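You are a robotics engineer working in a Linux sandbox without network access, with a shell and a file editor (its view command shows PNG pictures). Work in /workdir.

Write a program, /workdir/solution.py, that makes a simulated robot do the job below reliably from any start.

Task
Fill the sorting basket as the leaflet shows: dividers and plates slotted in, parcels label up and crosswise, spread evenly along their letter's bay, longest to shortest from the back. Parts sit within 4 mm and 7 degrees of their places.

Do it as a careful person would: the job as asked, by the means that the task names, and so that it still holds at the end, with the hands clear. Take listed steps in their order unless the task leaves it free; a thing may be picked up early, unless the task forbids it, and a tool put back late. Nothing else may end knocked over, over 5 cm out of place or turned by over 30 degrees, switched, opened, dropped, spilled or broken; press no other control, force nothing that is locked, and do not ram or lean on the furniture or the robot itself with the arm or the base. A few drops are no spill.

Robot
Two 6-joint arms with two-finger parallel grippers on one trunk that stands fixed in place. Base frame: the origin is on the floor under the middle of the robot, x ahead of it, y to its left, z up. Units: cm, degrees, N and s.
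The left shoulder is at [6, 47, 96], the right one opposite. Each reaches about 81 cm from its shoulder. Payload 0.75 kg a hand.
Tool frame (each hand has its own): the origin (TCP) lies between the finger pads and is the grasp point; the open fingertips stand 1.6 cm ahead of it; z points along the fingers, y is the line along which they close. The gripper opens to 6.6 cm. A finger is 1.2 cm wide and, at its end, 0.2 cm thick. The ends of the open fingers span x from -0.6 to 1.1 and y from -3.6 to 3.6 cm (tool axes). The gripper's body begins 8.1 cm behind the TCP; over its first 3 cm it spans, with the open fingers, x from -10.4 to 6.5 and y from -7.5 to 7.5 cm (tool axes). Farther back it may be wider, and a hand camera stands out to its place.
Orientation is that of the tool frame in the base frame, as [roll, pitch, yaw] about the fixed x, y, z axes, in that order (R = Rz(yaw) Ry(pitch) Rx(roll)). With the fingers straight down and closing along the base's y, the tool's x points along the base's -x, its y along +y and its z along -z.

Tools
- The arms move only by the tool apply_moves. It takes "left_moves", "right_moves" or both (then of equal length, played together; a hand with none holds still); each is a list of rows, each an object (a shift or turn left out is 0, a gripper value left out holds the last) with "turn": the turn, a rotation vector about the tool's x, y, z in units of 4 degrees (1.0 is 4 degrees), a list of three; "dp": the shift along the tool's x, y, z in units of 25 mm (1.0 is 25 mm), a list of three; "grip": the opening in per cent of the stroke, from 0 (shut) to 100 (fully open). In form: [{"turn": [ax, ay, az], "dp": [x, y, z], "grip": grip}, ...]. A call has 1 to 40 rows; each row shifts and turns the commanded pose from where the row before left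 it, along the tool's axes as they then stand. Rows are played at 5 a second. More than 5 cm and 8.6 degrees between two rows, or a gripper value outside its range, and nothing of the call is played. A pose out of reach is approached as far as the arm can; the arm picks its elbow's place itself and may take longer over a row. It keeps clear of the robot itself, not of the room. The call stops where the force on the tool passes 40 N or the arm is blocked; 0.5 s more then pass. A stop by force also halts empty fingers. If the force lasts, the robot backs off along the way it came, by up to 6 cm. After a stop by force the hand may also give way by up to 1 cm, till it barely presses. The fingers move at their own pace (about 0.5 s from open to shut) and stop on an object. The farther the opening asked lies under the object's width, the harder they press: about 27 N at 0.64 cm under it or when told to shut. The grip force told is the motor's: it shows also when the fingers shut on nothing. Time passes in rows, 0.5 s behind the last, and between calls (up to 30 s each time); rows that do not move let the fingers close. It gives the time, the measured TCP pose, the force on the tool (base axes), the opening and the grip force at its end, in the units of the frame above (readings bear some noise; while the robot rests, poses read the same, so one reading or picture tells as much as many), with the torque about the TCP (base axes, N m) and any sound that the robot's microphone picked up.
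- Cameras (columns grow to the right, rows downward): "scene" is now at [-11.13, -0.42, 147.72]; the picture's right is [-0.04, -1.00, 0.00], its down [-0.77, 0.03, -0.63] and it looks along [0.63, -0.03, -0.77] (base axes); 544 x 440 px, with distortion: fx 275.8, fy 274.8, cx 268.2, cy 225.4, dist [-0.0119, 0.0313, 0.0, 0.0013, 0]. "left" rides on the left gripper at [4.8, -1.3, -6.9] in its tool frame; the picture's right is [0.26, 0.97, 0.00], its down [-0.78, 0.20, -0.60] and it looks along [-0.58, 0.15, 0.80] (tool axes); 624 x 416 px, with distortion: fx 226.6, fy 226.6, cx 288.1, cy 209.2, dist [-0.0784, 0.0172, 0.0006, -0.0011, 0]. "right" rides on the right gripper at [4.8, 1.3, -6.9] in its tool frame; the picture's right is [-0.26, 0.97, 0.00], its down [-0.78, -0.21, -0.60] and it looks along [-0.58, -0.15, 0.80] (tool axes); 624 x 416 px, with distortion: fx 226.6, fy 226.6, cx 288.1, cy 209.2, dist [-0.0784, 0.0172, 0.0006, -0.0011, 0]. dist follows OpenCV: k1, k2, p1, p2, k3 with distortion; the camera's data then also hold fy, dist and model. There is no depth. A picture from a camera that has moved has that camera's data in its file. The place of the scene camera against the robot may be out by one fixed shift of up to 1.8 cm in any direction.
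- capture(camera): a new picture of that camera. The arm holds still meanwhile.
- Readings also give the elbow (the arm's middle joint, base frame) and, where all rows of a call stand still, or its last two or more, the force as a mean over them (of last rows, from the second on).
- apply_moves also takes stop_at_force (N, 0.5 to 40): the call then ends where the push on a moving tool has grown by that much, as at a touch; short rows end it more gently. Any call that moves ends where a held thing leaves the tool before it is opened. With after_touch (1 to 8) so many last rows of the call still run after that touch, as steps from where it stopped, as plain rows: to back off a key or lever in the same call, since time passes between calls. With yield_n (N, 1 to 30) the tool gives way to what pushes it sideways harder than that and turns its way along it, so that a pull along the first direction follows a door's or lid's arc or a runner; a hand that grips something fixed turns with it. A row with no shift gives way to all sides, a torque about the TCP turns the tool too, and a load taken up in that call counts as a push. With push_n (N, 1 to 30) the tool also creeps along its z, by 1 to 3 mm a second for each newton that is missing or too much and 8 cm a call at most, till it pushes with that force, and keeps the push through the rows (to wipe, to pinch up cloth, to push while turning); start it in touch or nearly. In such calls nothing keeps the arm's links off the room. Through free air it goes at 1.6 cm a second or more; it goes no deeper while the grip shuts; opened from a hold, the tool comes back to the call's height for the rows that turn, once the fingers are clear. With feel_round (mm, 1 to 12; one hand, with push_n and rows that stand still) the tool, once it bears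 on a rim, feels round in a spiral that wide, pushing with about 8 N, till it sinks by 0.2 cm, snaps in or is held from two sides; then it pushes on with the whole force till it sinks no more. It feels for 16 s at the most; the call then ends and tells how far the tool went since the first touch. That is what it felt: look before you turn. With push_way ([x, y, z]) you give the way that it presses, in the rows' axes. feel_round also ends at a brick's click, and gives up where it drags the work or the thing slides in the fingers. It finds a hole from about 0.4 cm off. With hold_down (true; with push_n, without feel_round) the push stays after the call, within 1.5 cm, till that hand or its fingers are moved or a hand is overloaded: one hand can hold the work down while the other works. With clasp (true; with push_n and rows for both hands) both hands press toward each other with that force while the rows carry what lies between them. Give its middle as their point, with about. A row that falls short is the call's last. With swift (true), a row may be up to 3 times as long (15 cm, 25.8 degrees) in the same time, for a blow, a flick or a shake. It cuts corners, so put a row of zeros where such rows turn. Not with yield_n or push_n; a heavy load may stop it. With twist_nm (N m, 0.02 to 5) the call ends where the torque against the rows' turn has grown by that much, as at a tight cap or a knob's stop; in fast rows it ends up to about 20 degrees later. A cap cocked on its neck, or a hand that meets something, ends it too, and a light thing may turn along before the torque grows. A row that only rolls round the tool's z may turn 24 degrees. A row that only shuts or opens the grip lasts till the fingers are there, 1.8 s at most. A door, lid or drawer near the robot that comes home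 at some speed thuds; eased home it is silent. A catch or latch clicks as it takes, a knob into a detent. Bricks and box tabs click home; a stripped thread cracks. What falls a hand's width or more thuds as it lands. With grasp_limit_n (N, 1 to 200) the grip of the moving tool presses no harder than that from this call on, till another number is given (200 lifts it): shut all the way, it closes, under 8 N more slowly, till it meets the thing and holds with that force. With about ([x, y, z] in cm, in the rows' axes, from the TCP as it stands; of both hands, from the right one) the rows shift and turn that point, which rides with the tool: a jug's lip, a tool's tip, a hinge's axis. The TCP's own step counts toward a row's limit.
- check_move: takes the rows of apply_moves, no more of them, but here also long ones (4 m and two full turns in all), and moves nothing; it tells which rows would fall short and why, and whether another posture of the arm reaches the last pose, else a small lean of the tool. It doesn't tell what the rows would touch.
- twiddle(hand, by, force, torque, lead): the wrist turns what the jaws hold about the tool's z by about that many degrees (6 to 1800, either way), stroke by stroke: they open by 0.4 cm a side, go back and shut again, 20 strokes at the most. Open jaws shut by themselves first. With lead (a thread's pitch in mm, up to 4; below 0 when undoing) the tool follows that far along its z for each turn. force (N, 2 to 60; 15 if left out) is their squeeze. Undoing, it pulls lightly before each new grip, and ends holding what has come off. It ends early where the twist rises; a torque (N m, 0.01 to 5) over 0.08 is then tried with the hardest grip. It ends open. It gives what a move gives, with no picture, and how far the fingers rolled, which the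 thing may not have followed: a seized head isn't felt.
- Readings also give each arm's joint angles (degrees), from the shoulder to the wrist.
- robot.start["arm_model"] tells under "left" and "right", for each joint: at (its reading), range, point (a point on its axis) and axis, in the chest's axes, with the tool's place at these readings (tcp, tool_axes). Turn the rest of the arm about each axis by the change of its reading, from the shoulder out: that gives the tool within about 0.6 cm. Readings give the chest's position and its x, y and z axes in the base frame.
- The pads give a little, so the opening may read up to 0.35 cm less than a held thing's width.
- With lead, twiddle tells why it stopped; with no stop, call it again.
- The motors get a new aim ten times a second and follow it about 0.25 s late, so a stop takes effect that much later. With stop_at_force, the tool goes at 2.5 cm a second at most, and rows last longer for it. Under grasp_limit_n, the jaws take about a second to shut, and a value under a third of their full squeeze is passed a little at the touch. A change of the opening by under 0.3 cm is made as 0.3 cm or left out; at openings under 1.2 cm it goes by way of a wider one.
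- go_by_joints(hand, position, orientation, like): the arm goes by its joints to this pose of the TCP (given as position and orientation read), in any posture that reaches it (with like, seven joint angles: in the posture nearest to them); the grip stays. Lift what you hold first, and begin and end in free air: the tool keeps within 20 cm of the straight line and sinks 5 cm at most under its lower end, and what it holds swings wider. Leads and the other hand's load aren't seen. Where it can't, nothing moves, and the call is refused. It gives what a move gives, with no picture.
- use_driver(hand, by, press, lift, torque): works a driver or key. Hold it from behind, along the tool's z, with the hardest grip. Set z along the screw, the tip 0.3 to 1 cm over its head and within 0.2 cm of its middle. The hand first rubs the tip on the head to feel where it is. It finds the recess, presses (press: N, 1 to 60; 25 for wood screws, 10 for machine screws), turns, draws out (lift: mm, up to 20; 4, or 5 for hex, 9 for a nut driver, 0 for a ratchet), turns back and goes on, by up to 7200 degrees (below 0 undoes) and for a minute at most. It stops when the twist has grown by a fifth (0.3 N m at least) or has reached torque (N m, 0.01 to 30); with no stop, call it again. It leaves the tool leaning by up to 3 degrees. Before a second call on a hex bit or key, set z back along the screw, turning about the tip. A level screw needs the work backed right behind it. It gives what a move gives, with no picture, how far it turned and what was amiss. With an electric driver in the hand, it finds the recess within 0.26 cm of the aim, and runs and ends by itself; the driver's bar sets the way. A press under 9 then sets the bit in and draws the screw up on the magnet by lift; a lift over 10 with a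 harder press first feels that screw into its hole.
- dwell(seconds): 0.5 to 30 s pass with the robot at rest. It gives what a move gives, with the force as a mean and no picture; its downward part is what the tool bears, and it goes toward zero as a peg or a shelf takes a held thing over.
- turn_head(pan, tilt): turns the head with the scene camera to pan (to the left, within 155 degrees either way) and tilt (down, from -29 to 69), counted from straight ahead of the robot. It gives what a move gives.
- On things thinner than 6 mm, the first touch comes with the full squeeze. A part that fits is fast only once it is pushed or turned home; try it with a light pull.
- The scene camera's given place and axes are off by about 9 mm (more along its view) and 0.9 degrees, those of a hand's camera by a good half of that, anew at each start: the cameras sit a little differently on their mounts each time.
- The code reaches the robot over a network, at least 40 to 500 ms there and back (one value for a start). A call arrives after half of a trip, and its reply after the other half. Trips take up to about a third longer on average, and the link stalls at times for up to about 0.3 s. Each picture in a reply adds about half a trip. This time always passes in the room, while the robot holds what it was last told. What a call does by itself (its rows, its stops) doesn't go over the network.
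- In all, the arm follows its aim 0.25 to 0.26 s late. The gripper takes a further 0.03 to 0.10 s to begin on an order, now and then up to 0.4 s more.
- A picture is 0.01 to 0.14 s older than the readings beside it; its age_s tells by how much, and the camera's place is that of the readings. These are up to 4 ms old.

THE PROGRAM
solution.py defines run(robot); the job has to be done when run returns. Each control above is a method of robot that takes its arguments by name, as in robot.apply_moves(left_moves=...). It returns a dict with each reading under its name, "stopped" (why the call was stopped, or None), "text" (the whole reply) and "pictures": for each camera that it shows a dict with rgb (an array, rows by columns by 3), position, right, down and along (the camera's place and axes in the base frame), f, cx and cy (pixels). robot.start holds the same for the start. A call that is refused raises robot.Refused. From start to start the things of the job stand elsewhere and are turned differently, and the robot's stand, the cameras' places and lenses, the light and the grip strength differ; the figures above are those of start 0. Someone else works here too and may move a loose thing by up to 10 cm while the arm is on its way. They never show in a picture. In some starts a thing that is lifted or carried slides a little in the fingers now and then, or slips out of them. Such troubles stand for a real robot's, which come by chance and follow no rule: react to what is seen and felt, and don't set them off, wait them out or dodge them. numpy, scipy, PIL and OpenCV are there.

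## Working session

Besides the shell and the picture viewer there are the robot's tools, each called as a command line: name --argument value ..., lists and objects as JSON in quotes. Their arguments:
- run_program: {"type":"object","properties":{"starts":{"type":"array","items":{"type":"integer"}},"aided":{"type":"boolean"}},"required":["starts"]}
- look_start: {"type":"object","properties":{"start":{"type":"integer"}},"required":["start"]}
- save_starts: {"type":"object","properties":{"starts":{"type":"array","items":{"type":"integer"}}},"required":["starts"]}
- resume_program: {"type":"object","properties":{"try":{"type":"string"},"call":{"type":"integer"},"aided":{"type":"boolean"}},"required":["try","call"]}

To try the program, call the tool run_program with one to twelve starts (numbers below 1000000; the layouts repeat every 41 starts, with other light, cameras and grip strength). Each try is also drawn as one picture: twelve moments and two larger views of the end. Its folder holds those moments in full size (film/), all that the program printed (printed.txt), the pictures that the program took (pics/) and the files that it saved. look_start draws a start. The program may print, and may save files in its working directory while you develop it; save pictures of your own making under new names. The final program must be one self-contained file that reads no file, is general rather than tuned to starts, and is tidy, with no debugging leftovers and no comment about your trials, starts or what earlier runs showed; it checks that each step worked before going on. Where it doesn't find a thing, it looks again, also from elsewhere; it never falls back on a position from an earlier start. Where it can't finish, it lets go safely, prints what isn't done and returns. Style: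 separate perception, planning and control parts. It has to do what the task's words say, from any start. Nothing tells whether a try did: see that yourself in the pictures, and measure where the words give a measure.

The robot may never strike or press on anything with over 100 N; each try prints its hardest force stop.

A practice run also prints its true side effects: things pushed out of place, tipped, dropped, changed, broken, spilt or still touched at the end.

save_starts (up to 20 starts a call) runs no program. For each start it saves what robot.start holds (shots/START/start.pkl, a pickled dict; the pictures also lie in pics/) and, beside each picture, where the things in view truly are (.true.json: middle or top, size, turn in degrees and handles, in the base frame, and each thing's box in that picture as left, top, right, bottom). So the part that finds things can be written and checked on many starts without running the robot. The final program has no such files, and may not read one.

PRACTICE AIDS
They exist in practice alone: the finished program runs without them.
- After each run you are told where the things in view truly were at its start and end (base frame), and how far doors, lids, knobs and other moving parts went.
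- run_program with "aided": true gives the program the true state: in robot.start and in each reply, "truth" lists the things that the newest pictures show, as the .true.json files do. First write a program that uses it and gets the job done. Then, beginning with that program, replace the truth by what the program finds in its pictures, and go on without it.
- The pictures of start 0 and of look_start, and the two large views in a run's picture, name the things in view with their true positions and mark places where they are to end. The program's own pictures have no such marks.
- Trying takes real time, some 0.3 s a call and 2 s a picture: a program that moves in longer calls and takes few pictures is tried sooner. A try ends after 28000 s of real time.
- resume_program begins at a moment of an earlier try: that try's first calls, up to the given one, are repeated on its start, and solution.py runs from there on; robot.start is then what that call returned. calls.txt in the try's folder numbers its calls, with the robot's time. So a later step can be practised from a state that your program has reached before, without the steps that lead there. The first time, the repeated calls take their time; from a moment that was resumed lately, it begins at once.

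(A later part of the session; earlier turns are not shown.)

run_program --starts '[41,48,63,51,45,70]' --aided true

```text
start 41: the program ran to its end; ended at 5660 s after 2239 calls; force stops 1, the hardest at 41 N; side effects: none; picture: runs/028_start41/film.png
truly, at the start (base frame, cm): basket divider middle [55.0, -35.0, 79.7], turned -90.0 degrees; basket divider middle [55.0, -40.2, 79.7], turned -90.0 degrees; blue letter plate middle [60.0, -26.5, 78.5], turned -90.0 degrees; green letter plate middle [69.0, -26.5, 78.5], turned -90.0 degrees; yellow letter plate middle [64.5, -26.5, 78.5], turned -90.0 degrees; thick parcel middle [62.4, 43.0, 77.8], turned 108.0 degrees; flat parcel middle [50.5, -27.0, 76.7], turned -98.0 degrees; roll parcel middle [41.5, 27.5, 77.0], turned -78.0 degrees; tiny parcel middle [66.4, 29.2, 76.7], turned -94.0 degrees; long parcel middle [41.5, 38.5, 77.3], turned -95.0 degrees; short parcel middle [59.2, 27.8, 77.1], turned -86.0 degrees; slim parcel middle [52.4, 36.7, 76.8], turned -155.0 degrees; wide parcel middle [41.5, -27.0, 77.1], turned -83.0 degrees; square parcel middle [50.3, 28.5, 77.4], turned -94.0 degrees; stubby parcel middle [70.7, 39.5, 77.2], turned 0.0 degrees; sorting basket middle [56.2, 1.0, 82.2], turned -90.0 degrees
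truly, at the end (base frame, cm): basket divider middle [42.7, 4.5, 80.1], turned -89.0 degrees; basket divider middle [43.1, -6.7, 80.1], turned -89.0 degrees; blue letter plate middle [57.9, 10.3, 89.8], turned -89.0 degrees; green letter plate middle [58.0, -0.9, 89.8], turned -89.0 degrees; yellow letter plate middle [58.1, -12.1, 89.8], turned -89.0 degrees; thick parcel middle [51.3, 10.1, 78.2], turned -89.0 degrees; flat parcel middle [44.5, 10.3, 77.1], turned -89.0 degrees; roll parcel middle [38.3, 10.0, 77.4], turned -90.0 degrees; tiny parcel middle [66.6, 29.2, 76.7], turned -94.0 degrees; long parcel middle [42.0, 38.4, 77.3], turned -95.0 degrees; short parcel middle [42.8, -1.1, 77.5], turned -90.0 degrees; slim parcel middle [34.9, -1.1, 77.2], turned -90.0 degrees; wide parcel middle [53.0, -11.3, 77.5], turned -91.0 degrees; square parcel middle [50.3, 28.5, 77.4], turned -94.0 degrees; stubby parcel middle [35.0, -12.1, 77.6], turned -90.0 degrees; sorting basket middle [42.9, -1.0, 82.2], turned -89.0 degrees
truly, parts that move: right drawer of the table slides from 0 (shut) to 310 (open) mm: 0 at the start, 0 to 0 on the way, 0 at the end; left drawer of the table slides from 0 (shut) to 310 (open) mm: 0 at the start, 0 to 0 on the way, 0 at the end
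trouble: something is in the way of the left arm
trouble: something is in the way of the left arm
trouble: something is in the way of the left arm
trouble: something is in the way of the left arm
trouble: a move was stopped: stopped in row 6 (left hand): the force on the tool passed its limit at 41 N (the readings are from after the stop); the commanded pose is now the measured one
the long parcel is not to be found
no way to bring the wide parcel to its place
the square parcel is not to be found
no way to bring the tiny parcel to its place
the long parcel is not to be found
no way to bring the wide parcel to its place
the square parcel is not to be found
no way to bring the tiny parcel to its place
the long parcel is not to be found
no way to bring the wide parcel to its place

start 48: the program ran to its end; ended at 1559 s after 837 calls; force stops 0; side effects: none; picture: runs/028_start48/film.png
truly, at the start (base frame, cm): basket divider middle [55.0, -45.0, 79.7], turned -90.0 degrees; basket divider middle [55.0, -50.2, 79.7], turned -90.0 degrees; blue letter plate middle [60.0, -36.5, 78.5], turned -90.0 degrees; green letter plate middle [69.0, -36.5, 78.5], turned -90.0 degrees; yellow letter plate middle [64.5, -36.5, 78.5], turned -90.0 degrees; thick parcel middle [59.0, 28.5, 77.8], turned -84.0 degrees; flat parcel middle [50.5, -37.0, 76.7], turned -98.0 degrees; roll parcel middle [41.5, 17.5, 77.0], turned -78.0 degrees; tiny parcel middle [68.0, 17.0, 76.7], turned -100.0 degrees; long parcel middle [41.5, 28.5, 77.3], turned -95.0 degrees; short parcel middle [59.2, 17.8, 77.1], turned -86.0 degrees; slim parcel middle [50.7, 32.0, 76.8], turned -33.0 degrees; wide parcel middle [41.5, -37.0, 77.1], turned -83.0 degrees; square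 parcel middle [50.3, 18.5, 77.4], turned -94.0 degrees; stubby parcel middle [68.2, 29.0, 77.2], turned -75.0 degrees; sorting basket middle [56.2, -9.0, 82.2], turned -90.0 degrees
truly, at the end (base frame, cm): basket divider middle [56.0, -3.3, 80.1], turned -90.0 degrees; basket divider middle [56.2, -14.5, 80.1], turned -90.0 degrees; blue letter plate middle [71.3, 2.3, 89.8], turned -90.0 degrees; green letter plate middle [71.3, -8.9, 89.8], turned -90.0 degrees; yellow letter plate middle [71.3, -20.1, 89.8], turned -90.0 degrees; thick parcel middle [65.0, 2.3, 78.2], turned -90.0 degrees; flat parcel middle [57.8, 2.2, 77.1], turned -90.0 degrees; roll parcel middle [51.9, 2.2, 77.4], turned -89.0 degrees; tiny parcel middle [46.5, 2.3, 77.1], turned -90.0 degrees; long parcel middle [64.1, -8.7, 77.7], turned -91.0 degrees; short parcel middle [56.3, -8.8, 77.5], turned -90.0 degrees; slim parcel middle [48.3, -8.8, 77.2], turned -90.0 degrees; wide parcel middle [64.1, -20.0, 77.5], turned -90.0 degrees; square parcel middle [56.1, -20.0, 77.8], turned -90.0 degrees; stubby parcel middle [48.2, -19.9, 77.6], turned -91.0 degrees
truly, parts that move: right drawer of the table slides from 0 (shut) to 310 (open) mm: 0 at the start, 0 to 0 on the way, 0 at the end; left drawer of the table slides from 0 (shut) to 310 (open) mm: 0 at the start, 0 to 0 on the way, 0 at the end
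The basket is filled as the leaflet shows.

start 63: the program ran to its end; ended at 1599 s after 691 calls; force stops 0; side effects: none; picture: runs/028_start63/film.png
truly, at the start (base frame, cm): basket divider middle [55.0, -40.0, 79.7], turned -90.0 degrees; basket divider middle [55.0, -45.2, 79.7], turned -90.0 degrees; blue letter plate middle [60.0, -31.5, 78.5], turned -90.0 degrees; green letter plate middle [69.0, -31.5, 78.5], turned -90.0 degrees; yellow letter plate middle [64.5, -31.5, 78.5], turned -90.0 degrees; thick parcel middle [59.0, 33.5, 77.8], turned -84.0 degrees; flat parcel middle [50.5, -32.0, 76.7], turned -98.0 degrees; roll parcel middle [41.5, 22.5, 77.0], turned -78.0 degrees; tiny parcel middle [68.0, 22.0, 76.7], turned -100.0 degrees; long parcel middle [41.5, 33.5, 77.3], turned -95.0 degrees; short parcel middle [59.2, 22.8, 77.1], turned -86.0 degrees; slim parcel middle [50.4, 33.0, 76.8], turned 25.0 degrees; wide parcel middle [41.5, -32.0, 77.1], turned -83.0 degrees; square parcel middle [50.3, 23.5, 77.4], turned -94.0 degrees; stubby parcel middle [68.0, 32.5, 77.2], turned 4.0 degrees; sorting basket middle [56.2, -4.0, 82.2], turned -90.0 degrees
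truly, at the end (base frame, cm): basket divider middle [56.0, 1.5, 80.1], turned -90.0 degrees; basket divider middle [56.0, -9.6, 80.1], turned -90.0 degrees; blue letter plate middle [71.3, 7.2, 89.8], turned -90.0 degrees; green letter plate middle [71.3, -4.0, 89.8], turned -90.0 degrees; yellow letter plate middle [71.2, -15.3, 89.8], turned -90.0 degrees; thick parcel middle [64.9, 7.0, 78.2], turned -88.0 degrees; flat parcel middle [57.9, 7.3, 77.1], turned -91.0 degrees; roll parcel middle [52.0, 7.0, 77.4], turned -90.0 degrees; tiny parcel middle [46.6, 7.3, 77.1], turned -90.0 degrees; long parcel middle [64.1, -4.1, 77.7], turned -91.0 degrees; short parcel middle [56.2, -4.0, 77.5], turned -91.0 degrees; slim parcel middle [48.3, -4.1, 77.2], turned -90.0 degrees; wide parcel middle [64.1, -15.3, 77.5], turned -90.0 degrees; square parcel middle [56.0, -15.2, 77.8], turned -90.0 degrees; stubby parcel middle [48.2, -15.0, 77.6], turned -91.0 degrees
truly, parts that move: right drawer of the table slides from 0 (shut) to 310 (open) mm: 0 at the start, 0 to 0 on the way, 0 at the end; left drawer of the table slides from 0 (shut) to 310 (open) mm: 0 at the start, 0 to 0 on the way, 0 at the end
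The basket is filled as the leaflet shows.

start 51: the program ran to its end; ended at 2491 s after 1061 calls; force stops 0; side effects: rb plate b on the floor; picture: runs/028_start51/film.png
truly, at the start (base frame, cm): basket divider middle [55.0, -30.0, 79.7], turned -90.0 degrees; basket divider middle [55.0, -35.2, 79.7], turned -90.0 degrees; blue letter plate middle [60.0, -21.5, 78.5], turned -90.0 degrees; green letter plate middle [69.0, -21.5, 78.5], turned -90.0 degrees; yellow letter plate middle [64.5, -21.5, 78.5], turned -90.0 degrees; thick parcel middle [57.3, 43.8, 77.8], turned -103.0 degrees; flat parcel middle [50.5, -22.0, 76.7], turned -98.0 degrees; roll parcel middle [41.5, 32.5, 77.0], turned -78.0 degrees; tiny parcel middle [67.2, 33.7, 76.7], turned -101.0 degrees; long parcel middle [41.5, 43.5, 77.3], turned -95.0 degrees; short parcel middle [60.9, 33.4, 77.1], turned 68.0 degrees; slim parcel middle [50.2, 44.5, 76.8], turned -104.0 degrees; wide parcel middle [41.5, -22.0, 77.1], turned -83.0 degrees; square parcel middle [50.3, 33.5, 77.4], turned -94.0 degrees; stubby parcel middle [68.2, 44.0, 77.2], turned -75.0 degrees; sorting basket middle [56.2, 6.0, 82.2], turned -90.0 degrees
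truly, at the end (base frame, cm): basket divider middle [56.5, 11.6, 80.1], turned -90.0 degrees; basket divider middle [56.6, 0.4, 80.1], turned -90.0 degrees; blue letter plate middle [71.3, 17.3, 89.8], turned -90.0 degrees; green letter plate middle [29.1, -51.1, 0.2], turned -47.0 degrees; yellow letter plate middle [71.5, -5.1, 89.8], turned -90.0 degrees; thick parcel middle [64.9, 17.4, 78.2], turned -90.0 degrees; flat parcel middle [57.8, 17.3, 77.1], turned -90.0 degrees; roll parcel middle [51.9, 17.1, 77.4], turned -89.0 degrees; tiny parcel middle [46.8, 17.3, 77.1], turned -91.0 degrees; long parcel middle [64.2, 6.1, 77.7], turned -90.0 degrees; short parcel middle [56.3, 6.0, 77.5], turned -90.0 degrees; slim parcel middle [48.4, 6.1, 77.2], turned -91.0 degrees; wide parcel middle [64.3, -5.2, 77.5], turned -89.0 degrees; square parcel middle [56.3, -5.1, 77.8], turned -89.0 degrees; stubby parcel middle [48.3, -5.0, 77.6], turned -90.0 degrees
truly, parts that move: right drawer of the table slides from 0 (shut) to 310 (open) mm: 0 at the start, 0 to 0 on the way, 0 at the end; left drawer of the table slides from 0 (shut) to 310 (open) mm: 0 at the start, 0 to 0 on the way, 0 at the end
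trouble: the plate B sticks
trouble: the plate B sticks
trouble: the plate B sticks
trouble: the plate B has turned in the fingers
trouble: no place to set the plate B down
trouble: no place to set the plate B down
trouble: no place to set the plate B down
trouble: no place to set the plate B down
trouble: a move was stopped: stopped in row 13 (right hand): the arm was blocked (hand on something outside); the commanded pose is now the measured one
trouble: a move was stopped: stopped in row 13 (right hand): the arm was blocked (hand on something outside); the commanded pose is now the measured one
trouble: a move was stopped: stopped in row 12 (right hand): the arm was blocked; the commanded pose is now the measured one
trouble: a move was stopped: stopped in row 13 (right hand): the arm was blocked; the commanded pose is now the measured one
trouble: a move was stopped: stopped in row 13 (right hand): the arm was blocked; the commanded pose is now the measured one
trouble: a move was stopped: stopped in row 12 (right hand): the arm was blocked; the commanded pose is now the measured one
trouble: a move was stopped: stopped in row 12 (right hand): the arm was blocked (forearm on something outside); the commanded pose is now the measured one
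trouble: a move was stopped: stopped in row 12 (right hand): the arm was blocked; the commanded pose is now the measured one
trouble: a move was stopped: stopped in row 12 (right hand): the arm was blocked (forearm on something outside); the commanded pose is now the measured one
trouble: a move was stopped: stopped in row 13 (right hand): the arm was blocked; the commanded pose is now the measured one
trouble: something is in the way of the left arm
trouble: something is in the way of the right arm
trouble: something is in the way of the left arm
Not in place: plate B.

start 45: the program ran to its end; ended at 2132 s after 1084 calls; force stops 0; side effects: none; picture: runs/028_start45/film.png
truly, at the start (base frame, cm): basket divider middle [60.0, -35.0, 79.7], turned -90.0 degrees; basket divider middle [60.0, -40.2, 79.7], turned -90.0 degrees; blue letter plate middle [65.0, -26.5, 78.5], turned -90.0 degrees; green letter plate middle [74.0, -26.5, 78.5], turned -90.0 degrees; yellow letter plate middle [69.5, -26.5, 78.5], turned -90.0 degrees; thick parcel middle [65.8, 39.9, 77.8], turned -116.0 degrees; flat parcel middle [55.5, -27.0, 76.7], turned -98.0 degrees; roll parcel middle [46.5, 27.5, 77.0], turned -78.0 degrees; tiny parcel middle [73.0, 27.0, 76.7], turned -100.0 degrees; long parcel middle [46.5, 38.5, 77.3], turned -95.0 degrees; short parcel middle [62.6, 27.2, 77.1], turned -74.0 degrees; slim parcel middle [56.6, 42.9, 76.8], turned 18.0 degrees; wide parcel middle [46.5, -27.0, 77.1], turned -83.0 degrees; square parcel middle [55.3, 28.5, 77.4], turned -94.0 degrees; stubby parcel middle [74.0, 36.9, 77.2], turned -111.0 degrees
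truly, at the end (base frame, cm): basket divider middle [61.3, 6.6, 80.1], turned -90.0 degrees; basket divider middle [61.4, -4.6, 80.1], turned -90.0 degrees; blue letter plate middle [76.3, 12.3, 89.8], turned -90.0 degrees; green letter plate middle [76.3, 1.0, 89.8], turned -90.0 degrees; yellow letter plate middle [76.3, -10.2, 89.8], turned -90.0 degrees; thick parcel middle [70.1, 12.2, 78.2], turned -89.0 degrees; flat parcel middle [62.9, 12.1, 77.1], turned -90.0 degrees; roll parcel middle [56.9, 12.2, 77.4], turned -90.0 degrees; tiny parcel middle [67.7, 20.4, 76.7], turned -90.0 degrees; long parcel middle [69.0, 1.1, 77.7], turned -89.0 degrees; short parcel middle [61.0, 0.9, 77.5], turned -90.0 degrees; slim parcel middle [53.4, 0.9, 77.2], turned -89.0 degrees; wide parcel middle [69.2, -10.4, 77.5], turned -89.0 degrees; square parcel middle [61.1, -10.3, 77.8], turned -89.0 degrees; stubby parcel middle [53.0, -10.1, 77.6], turned -90.0 degrees
truly, parts that move: right drawer of the table slides from 0 (shut) to 310 (open) mm: 0 at the start, 0 to 0 on the way, 0 at the end; left drawer of the table slides from 0 (shut) to 310 (open) mm: 0 at the start, 0 to 0 on the way, 0 at the end
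no way to bring the tiny parcel to its place
no way to bring the tiny parcel to its place
no way to bring the tiny parcel to its place
Not in place: tiny parcel.

start 70: the program ran to its end; ended at 1939 s after 980 calls; force stops 0; side effects: none; picture: runs/028_start70/film.png
truly, at the start (base frame, cm): basket divider middle [55.0, -45.0, 79.7], turned -90.0 degrees; basket divider middle [55.0, -50.2, 79.7], turned -90.0 degrees; blue letter plate middle [60.0, -36.5, 78.5], turned -90.0 degrees; green letter plate middle [69.0, -36.5, 78.5], turned -90.0 degrees; yellow letter plate middle [64.5, -36.5, 78.5], turned -90.0 degrees; thick parcel middle [59.0, 28.5, 77.8], turned -84.0 degrees; flat parcel middle [50.5, -37.0, 76.7], turned -98.0 degrees; roll parcel middle [44.0, 16.1, 77.0], turned -101.0 degrees; tiny parcel middle [68.0, 17.0, 76.7], turned -100.0 degrees; long parcel middle [41.5, 28.5, 77.3], turned -95.0 degrees; short parcel middle [57.9, 16.1, 77.1], turned 179.0 degrees; slim parcel middle [50.2, 29.5, 76.8], turned -104.0 degrees; wide parcel middle [38.1, -37.0, 77.1], turned 87.0 degrees; square parcel middle [50.3, 18.5, 77.4], turned -94.0 degrees; stubby parcel middle [68.2, 29.0, 77.2], turned -75.0 degrees; sorting basket middle [56.2, -9.0, 82.2], turned -90.0 degrees
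truly, at the end (base frame, cm): basket divider middle [56.4, -3.4, 80.1], turned -90.0 degrees; basket divider middle [56.3, -14.6, 80.1], turned -90.0 degrees; blue letter plate middle [71.4, 2.2, 89.8], turned -90.0 degrees; green letter plate middle [71.3, -9.0, 89.8], turned -90.0 degrees; yellow letter plate middle [71.3, -20.2, 89.8], turned -90.0 degrees; thick parcel middle [65.0, 2.2, 78.2], turned -90.0 degrees; flat parcel middle [58.1, 2.4, 77.1], turned -89.0 degrees; roll parcel middle [52.2, 2.1, 77.4], turned -90.0 degrees; tiny parcel middle [46.8, 2.3, 77.1], turned -91.0 degrees; long parcel middle [64.2, -8.9, 77.7], turned -89.0 degrees; short parcel middle [56.3, -9.1, 77.5], turned -90.0 degrees; slim parcel middle [48.3, -8.9, 77.2], turned -91.0 degrees; wide parcel middle [64.3, -20.3, 77.5], turned -89.0 degrees; square parcel middle [56.2, -20.3, 77.8], turned -89.0 degrees; stubby parcel middle [48.0, -20.2, 77.6], turned -90.0 degrees
truly, parts that move: right drawer of the table slides from 0 (shut) to 310 (open) mm: 0 at the start, 0 to 0 on the way, 0 at the end; left drawer of the table slides from 0 (shut) to 310 (open) mm: 0 at the start, 0 to 0 on the way, 0 at the end
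The basket is filled as the leaflet shows.
```

```bash
cd /workdir; ls runs/028_start41 | grep -v '^v[0-9]' ; wc -l runs/028_start41/log.txt; head -150 runs/028_start41/log.txt | cut -c1-200
```

```text
calls.txt
film
film.png
log.txt
pics
printed.txt
solution.py
trace.txt
355 runs/028_start41/log.txt
home [57.    0.33] -0.49731701833349756 t=112 real 65 call 37 v15
survey t=152 real 254 call 60 v26 missing ['long parcel', 'square parcel']
  SEARCH long parcel [74.8   0.17 75.8 ] t=152 real 254 call 60 v26
  SEARCHED False False t=695 real 638 call 243 v107
  SEARCH square parcel [74.8   0.17 75.8 ] t=695 real 638 call 243 v107
  SEARCHED False False t=1213 real 990 call 425 v188
slide to [-13.02  -1.89] t=1213 real 990 call 425 v188
    basket [-0.02  0.06  0.07] [-0.02  0.06] 0.07
    basket [-0.   -0.05 -0.04] [-0.03  0.01] 0.03
    both [-0.04  0.02 -0.05] at [-9.32 -1.92 -0.17] lead [[-0.8, 0.1, -0.7], [-0.8, -0.1, -0.4]] [1.4, 1.45]
    both [ 0.14 -0.01  0.02] at [-11.83  -2.07   0.02] lead [[-0.7, 0.2, -0.5], [-0.7, -0.1, -0.3]] [1.43, 1.47]
    both [ 0.07  0.01 -0.13] at [-12.6   -2.05  -0.24] lead [[-0.7, 0.3, -0.5], [-0.6, -0.1, -0.2]] [1.43, 1.47]
  RELOCATE t=1254 real 1029 call 453 v196
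left divider t=1348 real 1085 call 485 v209
 pick right axis y pad [-2.   0.   1.9] lean 30 tip 0 at [ 55.51 -35.57  79.7 ]
  v209 confirm moved 0.03 0 truth-est [-0.03 -0.06 -0.  ] yaw 0 tilt 0 (est tilt 0)
 put right axis y pad [-1.93  0.    1.76] lean 30 tip 0 at [44.43  4.11 80.1 ]
  v210 grip unseen truth-est [-0.16 -0.27 -0.09] yaw -0 tilt 1 (est tilt 1)
  tilt 0
  v211 grip unseen truth-est [-0.2  -0.27 -0.1 ] yaw -0 tilt 0 (est tilt 0)
    sinks 1 True [0.01 0.01 0.26] F [-1.7 -3.4  0.9] w 0.3
    sinks 1 True [-0.19 -0.1   0.35] F [-1.4 -1.9  3.9] w 0.3
  seated [-0.17 -0.11  0.08  0.23 -0.17  0.26] right
  v212 RESULT left divider +0 [-0.  0.  0.  0.] truth-est [-0.33 -0.22 -0.  ] yaw 0 tilt 0 (est tilt 0)
right divider t=1400 real 1127 call 519 v213
 pick right axis y pad [0.  0.  1.9] lean 0 tip 0 at [ 55.25 -40.97  79.7 ]
  v213 confirm moved 0.17 0 truth-est [ 0.18 -0.05 -0.  ] yaw -0 tilt 0 (est tilt 0)
 put right axis y pad [0.13 0.   1.83] lean 0 tip 0 at [44.32 -7.18 80.1 ]
  v214 grip unseen truth-est [ 0.07 -0.26 -0.02] yaw -1 tilt 0 (est tilt 0)
  tilt 0
  v215 grip unseen truth-est [ 0.1  -0.22 -0.04] yaw -0 tilt 0 (est tilt 0)
    sinks 1 True [-0.1  -0.02  0.07] F [-1.6 -1.8 -0.5] w 0.3
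    sinks 1 True [-0.15 -0.01  0.21] F [0.3 0.  7.1] w 0.3
  seated [-0.17 -0.05 -0.03 -0.09  0.08  0.09] right
  v216 RESULT right divider +0 [ 0. -0.  0.  0.] truth-est [-0.07 -0.27 -0.  ] yaw 0 tilt 0 (est tilt 0)
plate A t=1442 real 1159 call 549 v217
 pick right axis y pad [1.  0.  0.7] lean 40 tip 0 at [ 60.48 -27.23  78.55]
  v217 confirm moved 0.07 0 truth-est [ 0.09 -0.04 -0.05] yaw -0 tilt 0 (est tilt 0)
 pass handover to left at [ 37.   0. 101.]
  v218 grip unseen truth-est [-0.18 -0.23  0.06] yaw -1 tilt 0 (est tilt 1)
  v219 offer unseen truth-est [-0.18 -0.23  0.06] yaw -1 tilt 0 (est tilt 1)
 put left axis y pad [-0.92  0.    1.82] lean 60 tip 0 at [59.57  9.38 89.8 ]
  v220 grip unseen truth-est [ 0.09 -0.22  0.15] yaw 1 tilt 0 (est tilt 0)
    basket unseen [-12.64  -1.95] -0.11
  tilt -16
  v221 offer moved 0.17 0 truth-est [-0.03 -0.21  0.09] yaw 0 tilt 16 (est tilt 17)
    sinks 1 True [ 0.02  0.03 -0.04] F [-4.7  1.9  1. ] w 0.28
    sinks 4 True [0.01 0.   0.1 ] F [ 0.5 -0.7  0. ] w 0.28
    sinks 1 True [0.03 0.1  0.28] F [-2.3  3.2  3.7] w 0.28
  seated [-0.08  0.    0.07 -0.35  0.    0.18] right
    basket unseen [-12.65  -2.02] -0.22
  v224 RESULT plate A +1 [0. 0. 0. 0.] truth-est [-0.02  0.08  0.  ] yaw 0 tilt 0 (est tilt 0)
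plate C t=1525 real 1237 call 593 v225
 pick right axis x pad [0.   0.55 1.8 ] lean 30 tip 0 at [ 64.99 -27.34  78.55]
  v225 confirm moved 0.26 0 truth-est [-0.06 -0.14 -0.05] yaw -1 tilt 0 (est tilt 0)
 put right axis x pad [0.   0.67 1.86] lean 30 tip 0 at [ 59.24 -13.21  89.8 ]
  v226 grip unseen truth-est [-0.22 -0.17 -0.07] yaw -0 tilt 0 (est tilt 1)
    basket unseen [-12.68  -2.13] -0.41
  tilt 16
  v227 offer moved 0.07 1 truth-est [-0.07 -0.2   0.01] yaw 0 tilt 16 (est tilt 16)
    basket [0.15 0.04 0.38] [-12.53  -2.09] -0.03
    sinks 1 True [-0.04  0.08  0.06] F [-0.7  0.1  1.1] w 3.86
    sinks 4 True [-0.05  0.12  0.15] F [-3.1 -2.6 -0.4] w 3.86
    sinks 1 True [0.09 0.07 0.31] F [0.5 0.5 7.9] w 3.86
  seated [-0.08  0.18  0.06  1.    0.03  0.02] left
    basket unseen [-12.53  -2.09] -0.03
  v230 RESULT plate C +1 [-0. -0.  0.  0.] truth-est [ 0.11 -0.13  0.1 ] yaw -0 tilt 0 (est tilt 0)
plate B t=1599 real 1313 call 628 v231
slide to [-17.03  -3.85] t=1599 real 1320 call 628 v231
    basket [-0.02  0.06  0.04] [-12.65  -2.03] 0.06
    basket [ 0.03  0.11 -0.05] [-12.62  -1.92] 0.00
    both [ 0.04 -0.02  0.11] at [-15.09  -3.54   0.96] lead [[-0.5, -0.1, -0.6], [-0.9, -0.4, -0.4]] [1.43, 1.43]
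    both [0.16 0.04 0.1 ] at [-16.25  -4.22  -0.08] lead [[-0.6, 0.2, -0.4], [-0.9, -0.2, -0.2]] [1.43, 1.45]
    both [ 0.12 -0.01 -0.03] at [-16.68  -4.33  -0.82] lead [[-0.7, 0.3, -0.2], [-0.7, -0.1, -0.0]] [1.45, 1.47]
    both [ 0.04 -0.03 -0.02] at [-17.06  -4.18  -0.58] lead [[-0.6, 0.3, -0.2], [-0.3, -0.1, -0.0]] [1.45, 1.47]
  RELOCATE t=1645 real 1366 call 659 v241
 pick right axis x pad [0.  0.  1.5] lean 40 tip 0 at [ 69.57 -27.33  78.55]
  v243 confirm moved 0.18 0 truth-est [ 0.08 -0.1  -0.05] yaw -1 tilt 0 (est tilt 0)
 put right axis x pad [0.   0.11 1.8 ] lean 39 tip 0 at [54.97 -4.15 89.8 ]
  v244 grip unseen truth-est [-0.04 -0.13 -0.1 ] yaw -1 tilt 1 (est tilt 1)
    basket unseen [-17.12  -4.18] -0.62
  tilt 16
  v245 offer moved 0.08 1 truth-est [-0.04 -0.07 -0.12] yaw 1 tilt 17 (est tilt 16)
    basket [ 0.08 -0.2  -0.08] [-17.05  -4.38] -0.70
    sinks 1 True [ 0.   -0.02  0.13] F [0.3 0.6 1.6] w 3.89
    sinks 4 True [-0.02  0.03  0.16] F [-2.4 -4.  -0.5] w 3.89
    sinks 1 True [-0.03  0.08  0.52] F [-5.7 -4.2  3.3] w 3.89
  seated [-0.11  0.01  0.24  0.59  0.24  0.08] left
    basket unseen [-17.05  -4.38] -0.70
    basket [-0.02  0.17 -0.24] [-17.06  -4.22] -0.95
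  v248 RESULT plate B +1 [0. 0. 0. 0.] truth-est [ 0.03 -0.09  0.1 ] yaw 1 tilt 0 (est tilt 0)
slide to [-13.02  -1.89] t=1727 real 1436 call 703 v249
    basket [-0.05  0.02  0.11] [-17.11  -4.2 ] -0.83
    basket [0.03 0.1  0.01] [-17.08  -4.09] -0.82
    both [ 0.02 -0.14  0.03] at [-14.41  -2.45   0.31] lead [[0.0, 0.6, -0.6], [0.2, 0.5, 0.1]] [1.43, 1.4]
    both [0.03 0.03 0.03] at [-13.54  -1.84   0.37] lead [[0.2, 0.5, -0.6], [0.2, 0.4, 0.1]] [1.43, 1.4]
  RELOCATE t=1765 real 1473 call 729 v255
thick parcel t=1811 real 1503 call 747 v263
 pick left axis y pad [0.  0.  0.4] lean 0 tip 0 at [63.85 42.27 77.8 ]
  v263 confirm moved 0.34 1 truth-est [ 0.04  0.06 -0.  ] yaw -0 tilt 0 (est tilt 0)
 put left axis y pad [-0.05  0.    0.53] lean 0 tip 19 at [52.14  9.72 78.2 ]
  v264 grip moved 0.17 1 truth-est [ 0.04 -0.37  0.17] yaw 1 tilt 19 (est tilt 19)
  v265 grip moved 0.07 1 truth-est [ 0.05 -0.34  0.25] yaw 2 tilt 19 (est tilt 18)
  v266 RESULT thick parcel +0 [ 0.11  0.22 -0.    0.29] truth-est [ 0.09 -0.15  0.  ] yaw 1 tilt 0 (est tilt 0)
 drag left axis y pad [0.  0.  0.4] lean 0 tip 16 at [52.38  9.62 78.2 ]
  v267 confirm moved 0.03 0 truth-est [ 0.07 -0.17  0.01] yaw 1 tilt 0 (est tilt 0)
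  v268 RESULT thick parcel +0 [ 0.11 -0.11 -0.   -0.44] truth-est [-0.01 -0.14  0.  ] yaw 0 tilt 0 (est tilt 0)
flat parcel t=1873 real 1556 call 786 v269
 pick right axis y pad [-1.4  0.  -0.4] lean 0 tip 0 at [ 51.01 -27.55  76.76]
  v269 confirm moved 0.14 0 truth-est [ 0.04 -0.22 -0.06] yaw -179 tilt 180 (est tilt 180)
 pass handover to left at [ 43.45   0.   101.  ]
  v270 grip unseen truth-est [ 0.05 -0.53 -0.17] yaw -180 tilt 90 (est tilt 89)
  v271 offer moved 0.51 180 truth-est [ 0.02 -0.03 -0.07] yaw 0 tilt 90 (est tilt 89)
 pass handover to left at [ 36.45   0.   107.  ]
  v272 grip unseen truth-est [-0.15  0.04  0.08] yaw 1 tilt 64 (est tilt 64)
  v273 offer moved 0.24 0 truth-est [ 0.04  0.05 -0.07] yaw 0 tilt 64 (est tilt 64)
 put left axis y pad [-1.37  0.    0.31] lean 10 tip 13 at [45.2   9.77 77.15]
  v274 grip moved 0.10 0 truth-est [0.07 0.12 0.15] yaw 0 tilt 15 (est tilt 13)
  v275 grip moved 0.06 0 truth-est [0.12 0.15 0.19] yaw 1 tilt 13 (est tilt 12)
  v276 RESULT flat parcel +0 [-0.1   0.04  0.    0.51] truth-est [ 0.19  0.03 -0.05] yaw -1 tilt 0 (est tilt 0)
tiny parcel t=1958 real 1625 call 830 v277
 pick left axis x pad [-0.   0.   0.4] lean 20 tip 0 at [67.47 28.26 76.7 ]
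  v277 confirm moved 0.36 1 truth-est [ 0.19 -0.11 -0.  ] yaw 1 tilt 0 (est tilt 0)
 put left axis x pad [0.   0.13 0.46] lean 20 tip 0 at [44.11 36.44 76.7 ]
  v278 grip moved 0.29 0 truth-est [ 0.09 -0.03  0.05] yaw -0 tilt 1 (est tilt 0)
  EXC Trouble('something is in the way of the left arm')
  TROUBLE t=1986 real 1649 call 841 v279 NoneType: None

  RELOCATE t=1991 real 1653 call 844 v279
    basket [0.07 0.16 0.07] [-13.63  -1.72] 0.17
 put left axis x pad [0.02 0.04 0.73] lean 20 tip 0 at [44.11 36.44 76.7 ]
  v281 grip moved 0.56 0 truth-est [-0.01 -0.13  0.35] yaw -0 tilt 6 (est tilt 1)
 put left axis x pad [-0.03  0.14  0.18] lean 20 tip 0 at [44.11 36.44 76.7 ]
  v282 grip moved 0.01 0 truth-est [-0.05 -0.16  0.28] yaw -0 tilt 6 (est tilt 0)
  EXC Trouble('something is in the way of the left arm')
  TROUBLE t=2016 real 1677 call 854 v283 NoneType: None

  RELOCATE t=2019 real 1680 call 856 v283
 put left axis x pad [-0.03  0.14  0.19] lean 20 tip 0 at [44.11 36.44 76.7 ]
  v285 grip moved 0.06 0 truth-est [-0.11 -0.19  0.39] yaw -0 tilt 7 (est tilt 1)
  EXC Trouble('something is in the way of the left arm')
  TROUBLE t=2042 real 1702 call 864 v286 NoneType: None

  RELOCATE t=2045 real 1705 call 866 v286
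 put left axis x pad [-0.06  0.19  0.19] lean 20 tip 0 at [44.11 36.44 76.7 ]
  v288 grip moved 0.08 0 truth-est [-0.07 -0.1   0.28] yaw -0 tilt 6 (est tilt 0)
  EXC Trouble('something is in the way of the left arm')
  TROUBLE t=2067 real 1726 call 874 v289 NoneType: None

  RELOCATE t=2071 real 1729 call 876 v289
```

```bash
cd /workdir && sed -n 1,75p src/44_parts.py; sed -n 96,365p src/44_parts.py
```

```text
# ======================================================================================================================
# Perception: finding parts by their labels and by their shapes
# ======================================================================================================================

ON_LEVEL = (0.6, 0.6, 0.03, 0.3, 0.3, 10.0)  # the doubt about a part that rests on a known level
IN_A_SLOT = (0.2, 0.2, 0.03, 0.3, 0.3, 1.0)
AT_A_SLANT = (0.6, 0.6, 0.15, 10.0, 10.0, 10.0)
ANYHOW = (0.6, 0.6, 0.6, 10.0, 10.0, 10.0)
LABEL_MATCH = 0.86  # the least score of a label that is recognised
LEAST_MATCH = {"parcel": (0.4, 0.4), "plate": (0.5, 0.4), "divider": (0.4, 0.25)}  # an outline's score and share seen


@dataclass(eq=False)
class Zone:
    """Views of what lies round a centre."""
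    views: list
    centre: np.ndarray
    radius: float

    def has(self, pose, margin=0.0):
        return np.linalg.norm(pose[:2, 3] - self.centre[:2]) < self.radius + margin


def sheet(half, cell):
    """The points of a level picture that is centred on the origin."""
    x, y = np.meshgrid(*[np.arange(-round(size / cell), round(size / cell) + 1) * cell for size in half])
    return np.dstack([x, y, np.zeros_like(x)])


def scan(picture, cell, template, yaws, noise, most):
    """Where a turned template best correlates with a level picture, as scores with poses in the picture's frame."""
    middle, found = (np.array(picture.shape[::-1]) - 1) / 2, []
    kernel = (template - template.mean()) / template.std() / template.size
    for yaw in yaws:
        turned = cv2.warpAffine(picture, cv2.getRotationMatrix2D(tuple(middle), float(yaw), 1), picture.shape[::-1])
        spread = cv2.blur(turned ** 2, template.shape[::-1]) - cv2.blur(turned, template.shape[::-1]) ** 2
        scores = cv2.filter2D(turned, -1, kernel) / np.sqrt(spread.clip(0) + noise ** 2)
        peaks = np.argwhere((scores == cv2.dilate(scores, np.ones((7, 7)))) & (scores > 0.25))
        peaks = peaks[(abs(peaks[:, ::-1] - middle) <= middle - np.array(template.shape[::-1]) // 2).all(axis=1)]
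        for peak in peaks[np.argsort(-scores[tuple(peaks.T)])[:most]]:
            found.append((scores[tuple(peak)], yaw, (peak[::-1] - middle) * cell))
    best = []
    for score, yaw, place in sorted(found, key=lambda item: -item[0]):
        pose = turn("z", yaw) @ shift(*place)
        if all(np.linalg.norm((pose - kept)[:3, 3]) > 2.0 for _, kept in best):
            best.append((score, pose))
            if len(best) == most:
                break
    return best


@functools.cache
def label_pattern(parcel, blur, cell):
    """Points on the top of a parcel in and round its label, and how bright they look through a blur."""
    half, fine = label_half(parcel), 0.02
    on_paper = apply(turn("z", -parcel.label_skew), sheet(half + 1.5, fine))
    canvas = (abs(on_paper[..., :2]) <= half).all(axis=-1).astype(np.float32)
    middle, scale = (np.array(canvas.shape[::-1]) - 1) / 2, parcel.letter_height / fine
    strokes = [np.round(np.array(stroke) * scale + middle).astype(np.int32) for stroke in LETTERS[parcel.letter]]
    cv2.polylines(canvas, strokes, False, 0, round(0.11 * scale))
    points = sheet(half + [0.55, 0.2], cell)
    values = sample(cv2.GaussianBlur(canvas, (0, 0), blur / fine), points[..., :2] / fine + middle)
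    return points + [0, 0, parcel.size[2] / 2], values


def paleness(view, sigma):
    """Brightness in which paper stands out from all that is coloured."""
    return cv2.GaussianBlur(np.sqrt(view.rgb.min(axis=-1).astype(np.float32)), (0, 0), sigma)


def pixel_size(view, pose):
    return np.linalg.norm(pose[:3, 3] - view.pose[:3, 3]) / view.focal[0]



def fit_label(view, parcel, pose, doubt, frame=np.eye(4)):
    """Moves a parcel until its label matches the view."""
    size, fit = pixel_size(view, pose), Fit(pose, 0.0, 0.0)

    def misfit(poses, blur):
        points, values = label_pattern(parcel, round(float(np.hypot(blur, size)), 2), 0.1)
        pixels = view.project(apply(poses[:, None], points))
        seen = sample(view.free, pixels[0]) > 0.99
        fit.score, fit.seen = 0.0, seen.mean()
        if fit.seen < 0.4:
            return np.zeros((len(poses), 0)), np.zeros(0)
        found, values = detail(sample(paleness(view, round(blur / size, 1)), pixels), seen), detail(values[None], seen)
        fit.score = np.mean(found[0] * values[0])
        return (found - values) / 0.6, np.full(seen.sum(), 0.1)

    fit.pose = refine(misfit, pose, doubt, frame, (0.2, 0.2, 0.14, 0.14, 0.1, 0.1, 0.1))[0]
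    return fit


@functools.lru_cache(maxsize=11)
def tints(view):
    """How green, how warm and how bright each pixel is. The first two do not change with shade."""
    red, green, blue = cv2.split(np.log(smoothed(view, 1.2) + 4))
    return np.dstack([green - (red + blue) / 2, red - blue, (red + green + blue) / 3])


def board_tint(views, world):
    """The tint of the bare board beside the basket."""
    x, y = grid(np.arange(-16, 17), np.r_[-42:-23, 24:43])
    values = []
    for view in views:
        pixels = view.project(apply(world.board, np.column_stack([x, y, np.zeros(len(x))])))
        columns, rows = np.round(pixels[sample(view.free, pixels) > 0.99]).astype(int).T
        values.append(tints(view)[rows, columns])
    values = np.vstack(values)
    tint = np.median(values, axis=0)
    for _ in range(3):
        tint = np.median(values[(abs(values - tint) < [0.025, 0.06, 1.0]).all(axis=1)], axis=0)
    return tint


def ramp(values, zero, one):
    return np.clip((values - zero) / (one - zero), 0, 1)


def likeness(view, part):
    """About 1 where a pixel has the part's colour, and 0 elsewhere."""
    green, warm, bright = cv2.split(tints(view) - view.board_tint)
    if part.kind == "plate":
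        mirrors_basket = ramp(bright, 0.0, -0.5)  # which makes a shaded green face look brown
        colour = {"A": ramp(warm, -0.13, -0.37),
                  "B": ramp(green - 0.4 * warm.clip(0) * (1 - mirrors_basket), 0.04, 0.17) * ramp(warm, 1.3, 1.0),
                  "C": ramp(warm, 0.6, 0.95) * ramp(green, 0.0, 0.15)}[part.letter]
        return cv2.morphologyEx(colour, cv2.MORPH_CLOSE, np.ones((7, 7)))
    grey = ramp(warm, 0.36, 0.2) * ramp(warm, -0.35, -0.2) * ramp(green, -0.22, -0.12)
    not_board = ramp(green - 0.15 * warm.clip(0) + 0.02 * bright.clip(-0.8, 0), -0.006, -0.034)
    return grey * (np.maximum(not_board, ramp(bright, 0.3, 0.55)) if part.kind == "divider" else not_board)


def spot_shapes(zone, part, lie, world, most):
    """Poses in a zone at which something of the part's colour has its footprint, for one way in which it may lie."""
    cell, extent, middle = 0.3, abs(lie[:3, :3]) @ part.size, shift(*zone.centre[:2])
    places = apply(middle, sheet([zone.radius + extent[:2].max() / 2 + 1] * 2, cell))
    places[..., 2] = world.ground(places)
    heights = (0.5 * extent[2], 0.82 * extent[2]) if is_upright(part, lie) else (0.35 * extent[2], extent[2] - 0.1)
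    levels = places + np.multiply.outer(heights, [[[0, 0, 1]]])
    filled, looks = 0.0, 0.05
    for view in zone.views:
        pixels, rays = view.project(levels), levels[1] - view.pose[:3, 3]
        backed = world.on_table(levels[1] - heights[1] * rays / rays[..., 2:].clip(max=-1.0))
        weight = backed * sample(view.free, pixels).min(axis=0) * (25 / np.linalg.norm(rays, axis=-1)) ** 4
        filled, looks = filled + weight * sample(likeness(view, part), pixels).min(axis=0), looks + weight
    footprint = (abs(sheet(extent[:2] / 2 + 1.2, cell)[..., :2]) < extent[:2] / 2 + 0.05).all(axis=-1)
    picture, template = (cv2.GaussianBlur(np.float32(each), (0, 0), 1.0)
                         for each in (filled / looks * world.on_table(places), footprint))
    spots = scan(picture, cell, template, np.arange(0, 180, min(12, 60 / extent[0])), 0.06, most)
    poses = [middle @ pose for score, pose in spots if score > 0.45]
    return [shift(z=world.ground(pose[:3, 3]) + extent[2] / 2) @ pose @ lie for pose in poses]


def spot_fallen(zone, plate, most):
    """Poses, at any height and slant, at which a plate best covers what has its colour in the views of a zone."""
    def votes(points):
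        """How much the points look like the plate in each view: from -1 to 1, and 0 where they do not show."""
        return np.array([sample(view.free * (2 * likeness(view, plate) - 1), view.project(points))
                         for view in zone.views])

    span = np.arange(-zone.radius, zone.radius, 0.4)
    points = np.column_stack(grid(span, span, np.arange(0, 14, 0.4))) + [*zone.centre[:2], TABLE_TOP]
    points = points[votes(points).sum(axis=0) > 1.5]
    if len(points) < 30:
        return []
    densest = points[np.argmax(cKDTree(points).query_ball_point(points, 2.5, return_length=True))]
    middle = points[np.linalg.norm(points - densest, axis=1) < 4.0].mean(axis=0)
    *offsets, yaw, tilt, spin = grid(*[(-0.6, 0, 0.6)] * 3, range(0, 360, 20), range(0, 91, 15), range(0, 180, 15))
    poses = shift(*middle) @ shift(*offsets) @ turn("z", yaw) @ turn("x", tilt) @ turn("y", spin)
    face = np.column_stack(grid(np.linspace(-0.42, 0.42, 4), (0,), np.linspace(-0.43, 0.43, 5))) * plate.size
    areas = np.array([abs(poses[:, :3, 1] @ unit(middle - view.pose[:3, 3])) + 0.1 for view in zone.views])
    return poses[np.argsort(-(votes(apply(poses, face)).mean(axis=-1) * areas).sum(axis=0))[:most]]


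def letter_up(views, pose):
    """Turns the pose of a plate so that its letter is in the upper half and its front is the face nearer to hand."""
    half, lead = np.column_stack(grid(np.linspace(-1.2, 1.2, 13), (0,), np.linspace(0.9, 2.1, 7))), 0.0
    for view in views:
        pixels = view.project(apply(pose @ FLIPS[::2], half))
        upper, lower = sample(tints(view)[..., 2], pixels).std(axis=1)
        lead += (upper - lower) * sample(view.free, pixels).min() * abs(pose[:3, 1] @ unit((pose - view.pose)[:3, 3]))
    pose = pose if lead > 0 or pose[2, 2] > 0.9 else pose @ FLIPS[2]
    return pose if pose[:3, 1] @ (1, 0, -1) > 0 else pose @ FLIPS[1]


def fit_shape(views, part, pose, relief, doubt=ON_LEVEL):
    """Moves a part at rest until its outline matches the views in which most of it shows."""
    foot = pose[2, 3] - abs(pose[2, :3]) @ part.size / 2
    slotted = is_upright(part, pose) and doubt != ANYHOW
    level = foot + (2.1 if slotted else 6.0 if part.kind == "plate" else 0.7)  # a fallen plate may lie on other things
    outline = apply(pose, box_edges(-part.size / 2, part.size / 2, 1.0))
    shows = [sample(view.free, view.project(outline)).mean() / pixel_size(view, pose) for view in views]
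    views = [views[k].down_to(level, relief) for k in np.argsort(shows)[::-1][:3] if shows[k] >= 0.5 * max(shows)]
    evidences = [likeness(view, part) for view in views]
    if part.kind == "divider":  # its outline tells nothing where it merges with its neighbour or with the wall
        views = [view.without(cv2.erode(each, np.ones((11, 11))) > 0.5) for view, each in zip(views, evidences)]
    return fit_outline(views, evidences, shape_of(part), pose, doubt, reaches=(0.9, 0.6, 0.45, 0.45, 0.45),
                       count=120 if part.kind == "divider" else 60, lowest=level if slotted else 0.0)


def fit_level_label(view, parcel, pose, doubt=ON_LEVEL, loose=AT_A_SLANT, frame=np.eye(4)):
    """Fits a label within the doubt, unless the looser doubt lets it tilt and so explains it clearly better."""
    level = fit_label(view, parcel, pose, doubt, frame)
    if not 0.35 < level.score < 0.93:
        return level
    tilted = fit_label(view, parcel, level.pose, loose, frame)
    return tilted if tilted.score > level.score + 0.035 else level


def find_labelled(zone, parcels, world):
    """The poses of those parcels whose labels show in a zone. Level ones are picked out first."""
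    spots, found = [], {}
    for parcel, view in itertools.product(parcels, zone.views):
        level = shift(*zone.centre[:2], BOARD_TOP + parcel.size[2] / 2)
        for score, pose in spot_labels(view, parcel, level, zone.radius, range(0, 360, 15), most=3):
            ray = pose[:3, 3] - view.pose[:3, 3]
            pose = shift(*(ray / ray[2] * (world.ground(pose[:3, 3]) - BOARD_TOP))) @ pose
            if score > 0.68 and world.on_table(pose[:3, 3]) and world.is_free(pose[:3, 3], without=parcels):
                spots += [(parcel, view, each) for each in pose @ FLIPS[:2]]

    def is_open(parcel, view, pose):
        label, *taken = [view.project(apply(at, [(0, 0, each.size[2] / 2)]))[0]
                         for each, at in [(parcel, pose), *found.items()]]
        return parcel not in found and all(np.hypot(*(label - each)) * pixel_size(view, pose) > 2.0 for each in taken)

    for doubt, least in ((ON_LEVEL, LABEL_MATCH + 0.03), (AT_A_SLANT, LABEL_MATCH)):
        fits = [(parcel, view, fit_label(view, parcel, pose, doubt)) for parcel, view, pose in spots
                if is_open(parcel, view, pose)]
        options = [(fit.score - 0.1 * (1 - fit.seen) - 0.3 * pixel_size(view, fit.pose), parcel, view, fit.pose)
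                   for parcel, view, fit in fits if fit.score > least and fit.seen > 0.6]
        for _, parcel, view, pose in sorted(options, key=lambda option: -option[0]):
            if is_open(parcel, view, pose):
                found[parcel] = pose
    return found


def is_filled(views, divider, pose):
    """Whether the upper half of a divider has its colour wherever it shows, so that it is more than an outline."""
    x, z = grid(np.linspace(-0.42, 0.42, 15), (0.0, 0.2, 0.38))
    points = apply(pose, np.column_stack([x, 0 * x, z]) * divider.size)
    seen = [(view, view.project(points)[sample(view.free, view.project(points)) > 0.99]) for view in views]
    values = np.concatenate([sample(likeness(view, divider), pixels) for view, pixels in seen])
    return values.sum() > 0.9 * len(values)


def shape_guesses(zone, bare, part, world):
    """Poses near which the part may lie in a zone, each with its doubt and with how unusual that way to lie is."""
    lies = [turn("x", 180), turn("x", 90), turn("y", 90)] if part.kind == "parcel" else [np.eye(4), turn("x", 90)]
    for rank, lie in enumerate(lies):
        for pose in spot_shapes(bare, part, lie, world, most=5 if part.kind == "divider" else 3):
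            yield pose, ON_LEVEL, 0.1 * min(rank, 1)
    if part.kind == "plate" and part in world.last_seen:
        for pose in spot_fallen(zone, part, most=4):
            yield pose, ANYHOW, 0.12


def shape_options(zone, parts, world):
    """Where in a zone these parts may lie, judged by their outlines: each as a merit, a part and a pose."""
    relief, options = Relief(world), []
    bare = Zone([view.down_to(BASKET_FLOOR + 0.6, relief) for view in zone.views], zone.centre, zone.radius)
    for part in parts:
        for pose, doubt, oddness in shape_guesses(zone, bare, part, world):
            fit = fit_shape(zone.views, part, pose, relief, doubt)
            score, seen = LEAST_MATCH[part.kind]
            matches = fit.score > score and fit.seen > seen
            solid = part.kind != "divider" or is_filled(bare.views, part, fit.pose)
            if matches and solid and world.is_free(fit.pose[:3, 3]):
                options.append((fit.score + 0.2 * fit.seen - oddness, part, fit.pose))
    return options


def find_parts(zones, parts, world):
    """Enters those of the parts that show in the zones in the world: by their labels, then by their outlines."""
    for zone in zones:
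        nearby = [parcel for parcel in PARCELS if (zone.has(world.poses[parcel], 5.0) if parcel in world.poses
                                                   else parcel in parts)]
        world.poses.update(find_labelled(zone, nearby, world))
    for kind in (PLATES, DIVIDERS, PARCELS):
        options = {}
        while missing := [part for part in kind if part in parts and part not in world.poses]:
            options.update({zone: shape_options(zone, missing, world) for zone in zones if zone not in options})
            ranked = [(*option, zone) for zone in zones for option in options[zone] if option[1] in missing]
            if not ranked:
                break
            _, part, pose, zone = max(ranked, key=lambda option: option[0])
            if part.kind != "parcel":
                pose = letter_up(zone.views, pose) if part.letter else turned_like(pose, world.target(part))
            world.poses[part] = pose
            del options[zone]


def refit_resting(view, part, world):
    """The pose of a part that lies about where it is expected, or None if the view does not show it there."""
    pose = world.poses[part]
    if part.kind != "parcel" or pose[2, 2] < 0.7:
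        doubt = IN_A_SLOT if is_upright(part, pose) else ON_LEVEL
        fit = fit_shape([view], part, pose, Relief(world, without=part), doubt)
        return fit.pose if fit.score > 0.4 and fit.score * fit.seen > 0.065 else None
    view = view.down_to(pose[2, 3] + part.size[2] / 2, Relief(world, without=part))
    for start in [pose] + [spot for _, spot in spot_labels(view, part, pose, 1.5, range(-20, 21, 10))]:
        fit = fit_level_label(view, part, start)
        if fit.score > LABEL_MATCH and fit.seen > 0.55:
            return fit.pose
    return None


def refit_held_plate(view, plate, pose, tool, opening, lowest):
    """The pose of a plate that the other hand holds, or None. It swings about the line between the fingers."""
    if abs(pose[:3, 1] @ unit((pose - view.pose)[:3, 3])) < 0.25:
        return None
    view, pad = view.past_fingers(tool, opening, margin=2), tool @ shift(*PAD)
    wobble = 3.0 if opening > 1 else 1.0  # a plate that is held by its edges may also stand askew
    evidence, shape = likeness(view, plate), apply(inverse(pad) @ pose, shape_of(plate))
    fits = [fit_outline([view], [evidence], shape, pad @ turn("y", swing), (0.2, 0.2, 0.2, wobble, 6.0, wobble),
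                        (0.7, 0.5, 0.4, 0.3, 0.3, 0.3), tool, count=80, lowest=lowest) for swing in (0, 12, -12)]
    best = max(fits, key=lambda fit: fit.score - 0.05 * difference(fit.pose, pad)[0]
               - 0.005 * difference(fit.pose, pad)[1])
    return best.pose @ inverse(pad) @ pose if best.score > 0.7 and best.seen > 0.3 else None


def refit_held_parcel(view, part, pose, tool):
    """The pose of a held parcel that may have slid in the fingers, or None if the view does not tell."""
    doubt, loose = (0.5, 0.25, 0.5, 0.3, 0.3, 1.0), (0.5, 0.25, 0.5, 1.0, 10.0, 1.0)
    if np.allclose(view.tool, tool):
        view = view.unmasked()
    facing, best = [each for each in pose @ FLIPS if faces(each, view)], Fit(None, LABEL_MATCH, 1.0)
    for sunk in (None, 0.0, 0.8, 1.6):
        starts = facing if sunk is None else [
            spot for each in facing
            for _, spot in spot_labels(view, part, each @ shift(z=-sunk), 1.5, range(-20, 21, 10))]
        for fit in (fit_level_label(view, part, start, doubt, loose, tool) for start in starts):
            fit.score += 0.005 * fit.pose[:3, 0] @ pose[:3, 0]
            if fit.seen > 0.55 and fit.score > best.score:
                best = fit
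        if best.score > LABEL_MATCH + 0.04:
            break
    return best.pose


def faces(pose, view):
    """Whether the top of a part is turned toward a camera."""
    return pose[:3, 2] @ unit((view.pose - pose)[:3, 3]) > 0.35
```

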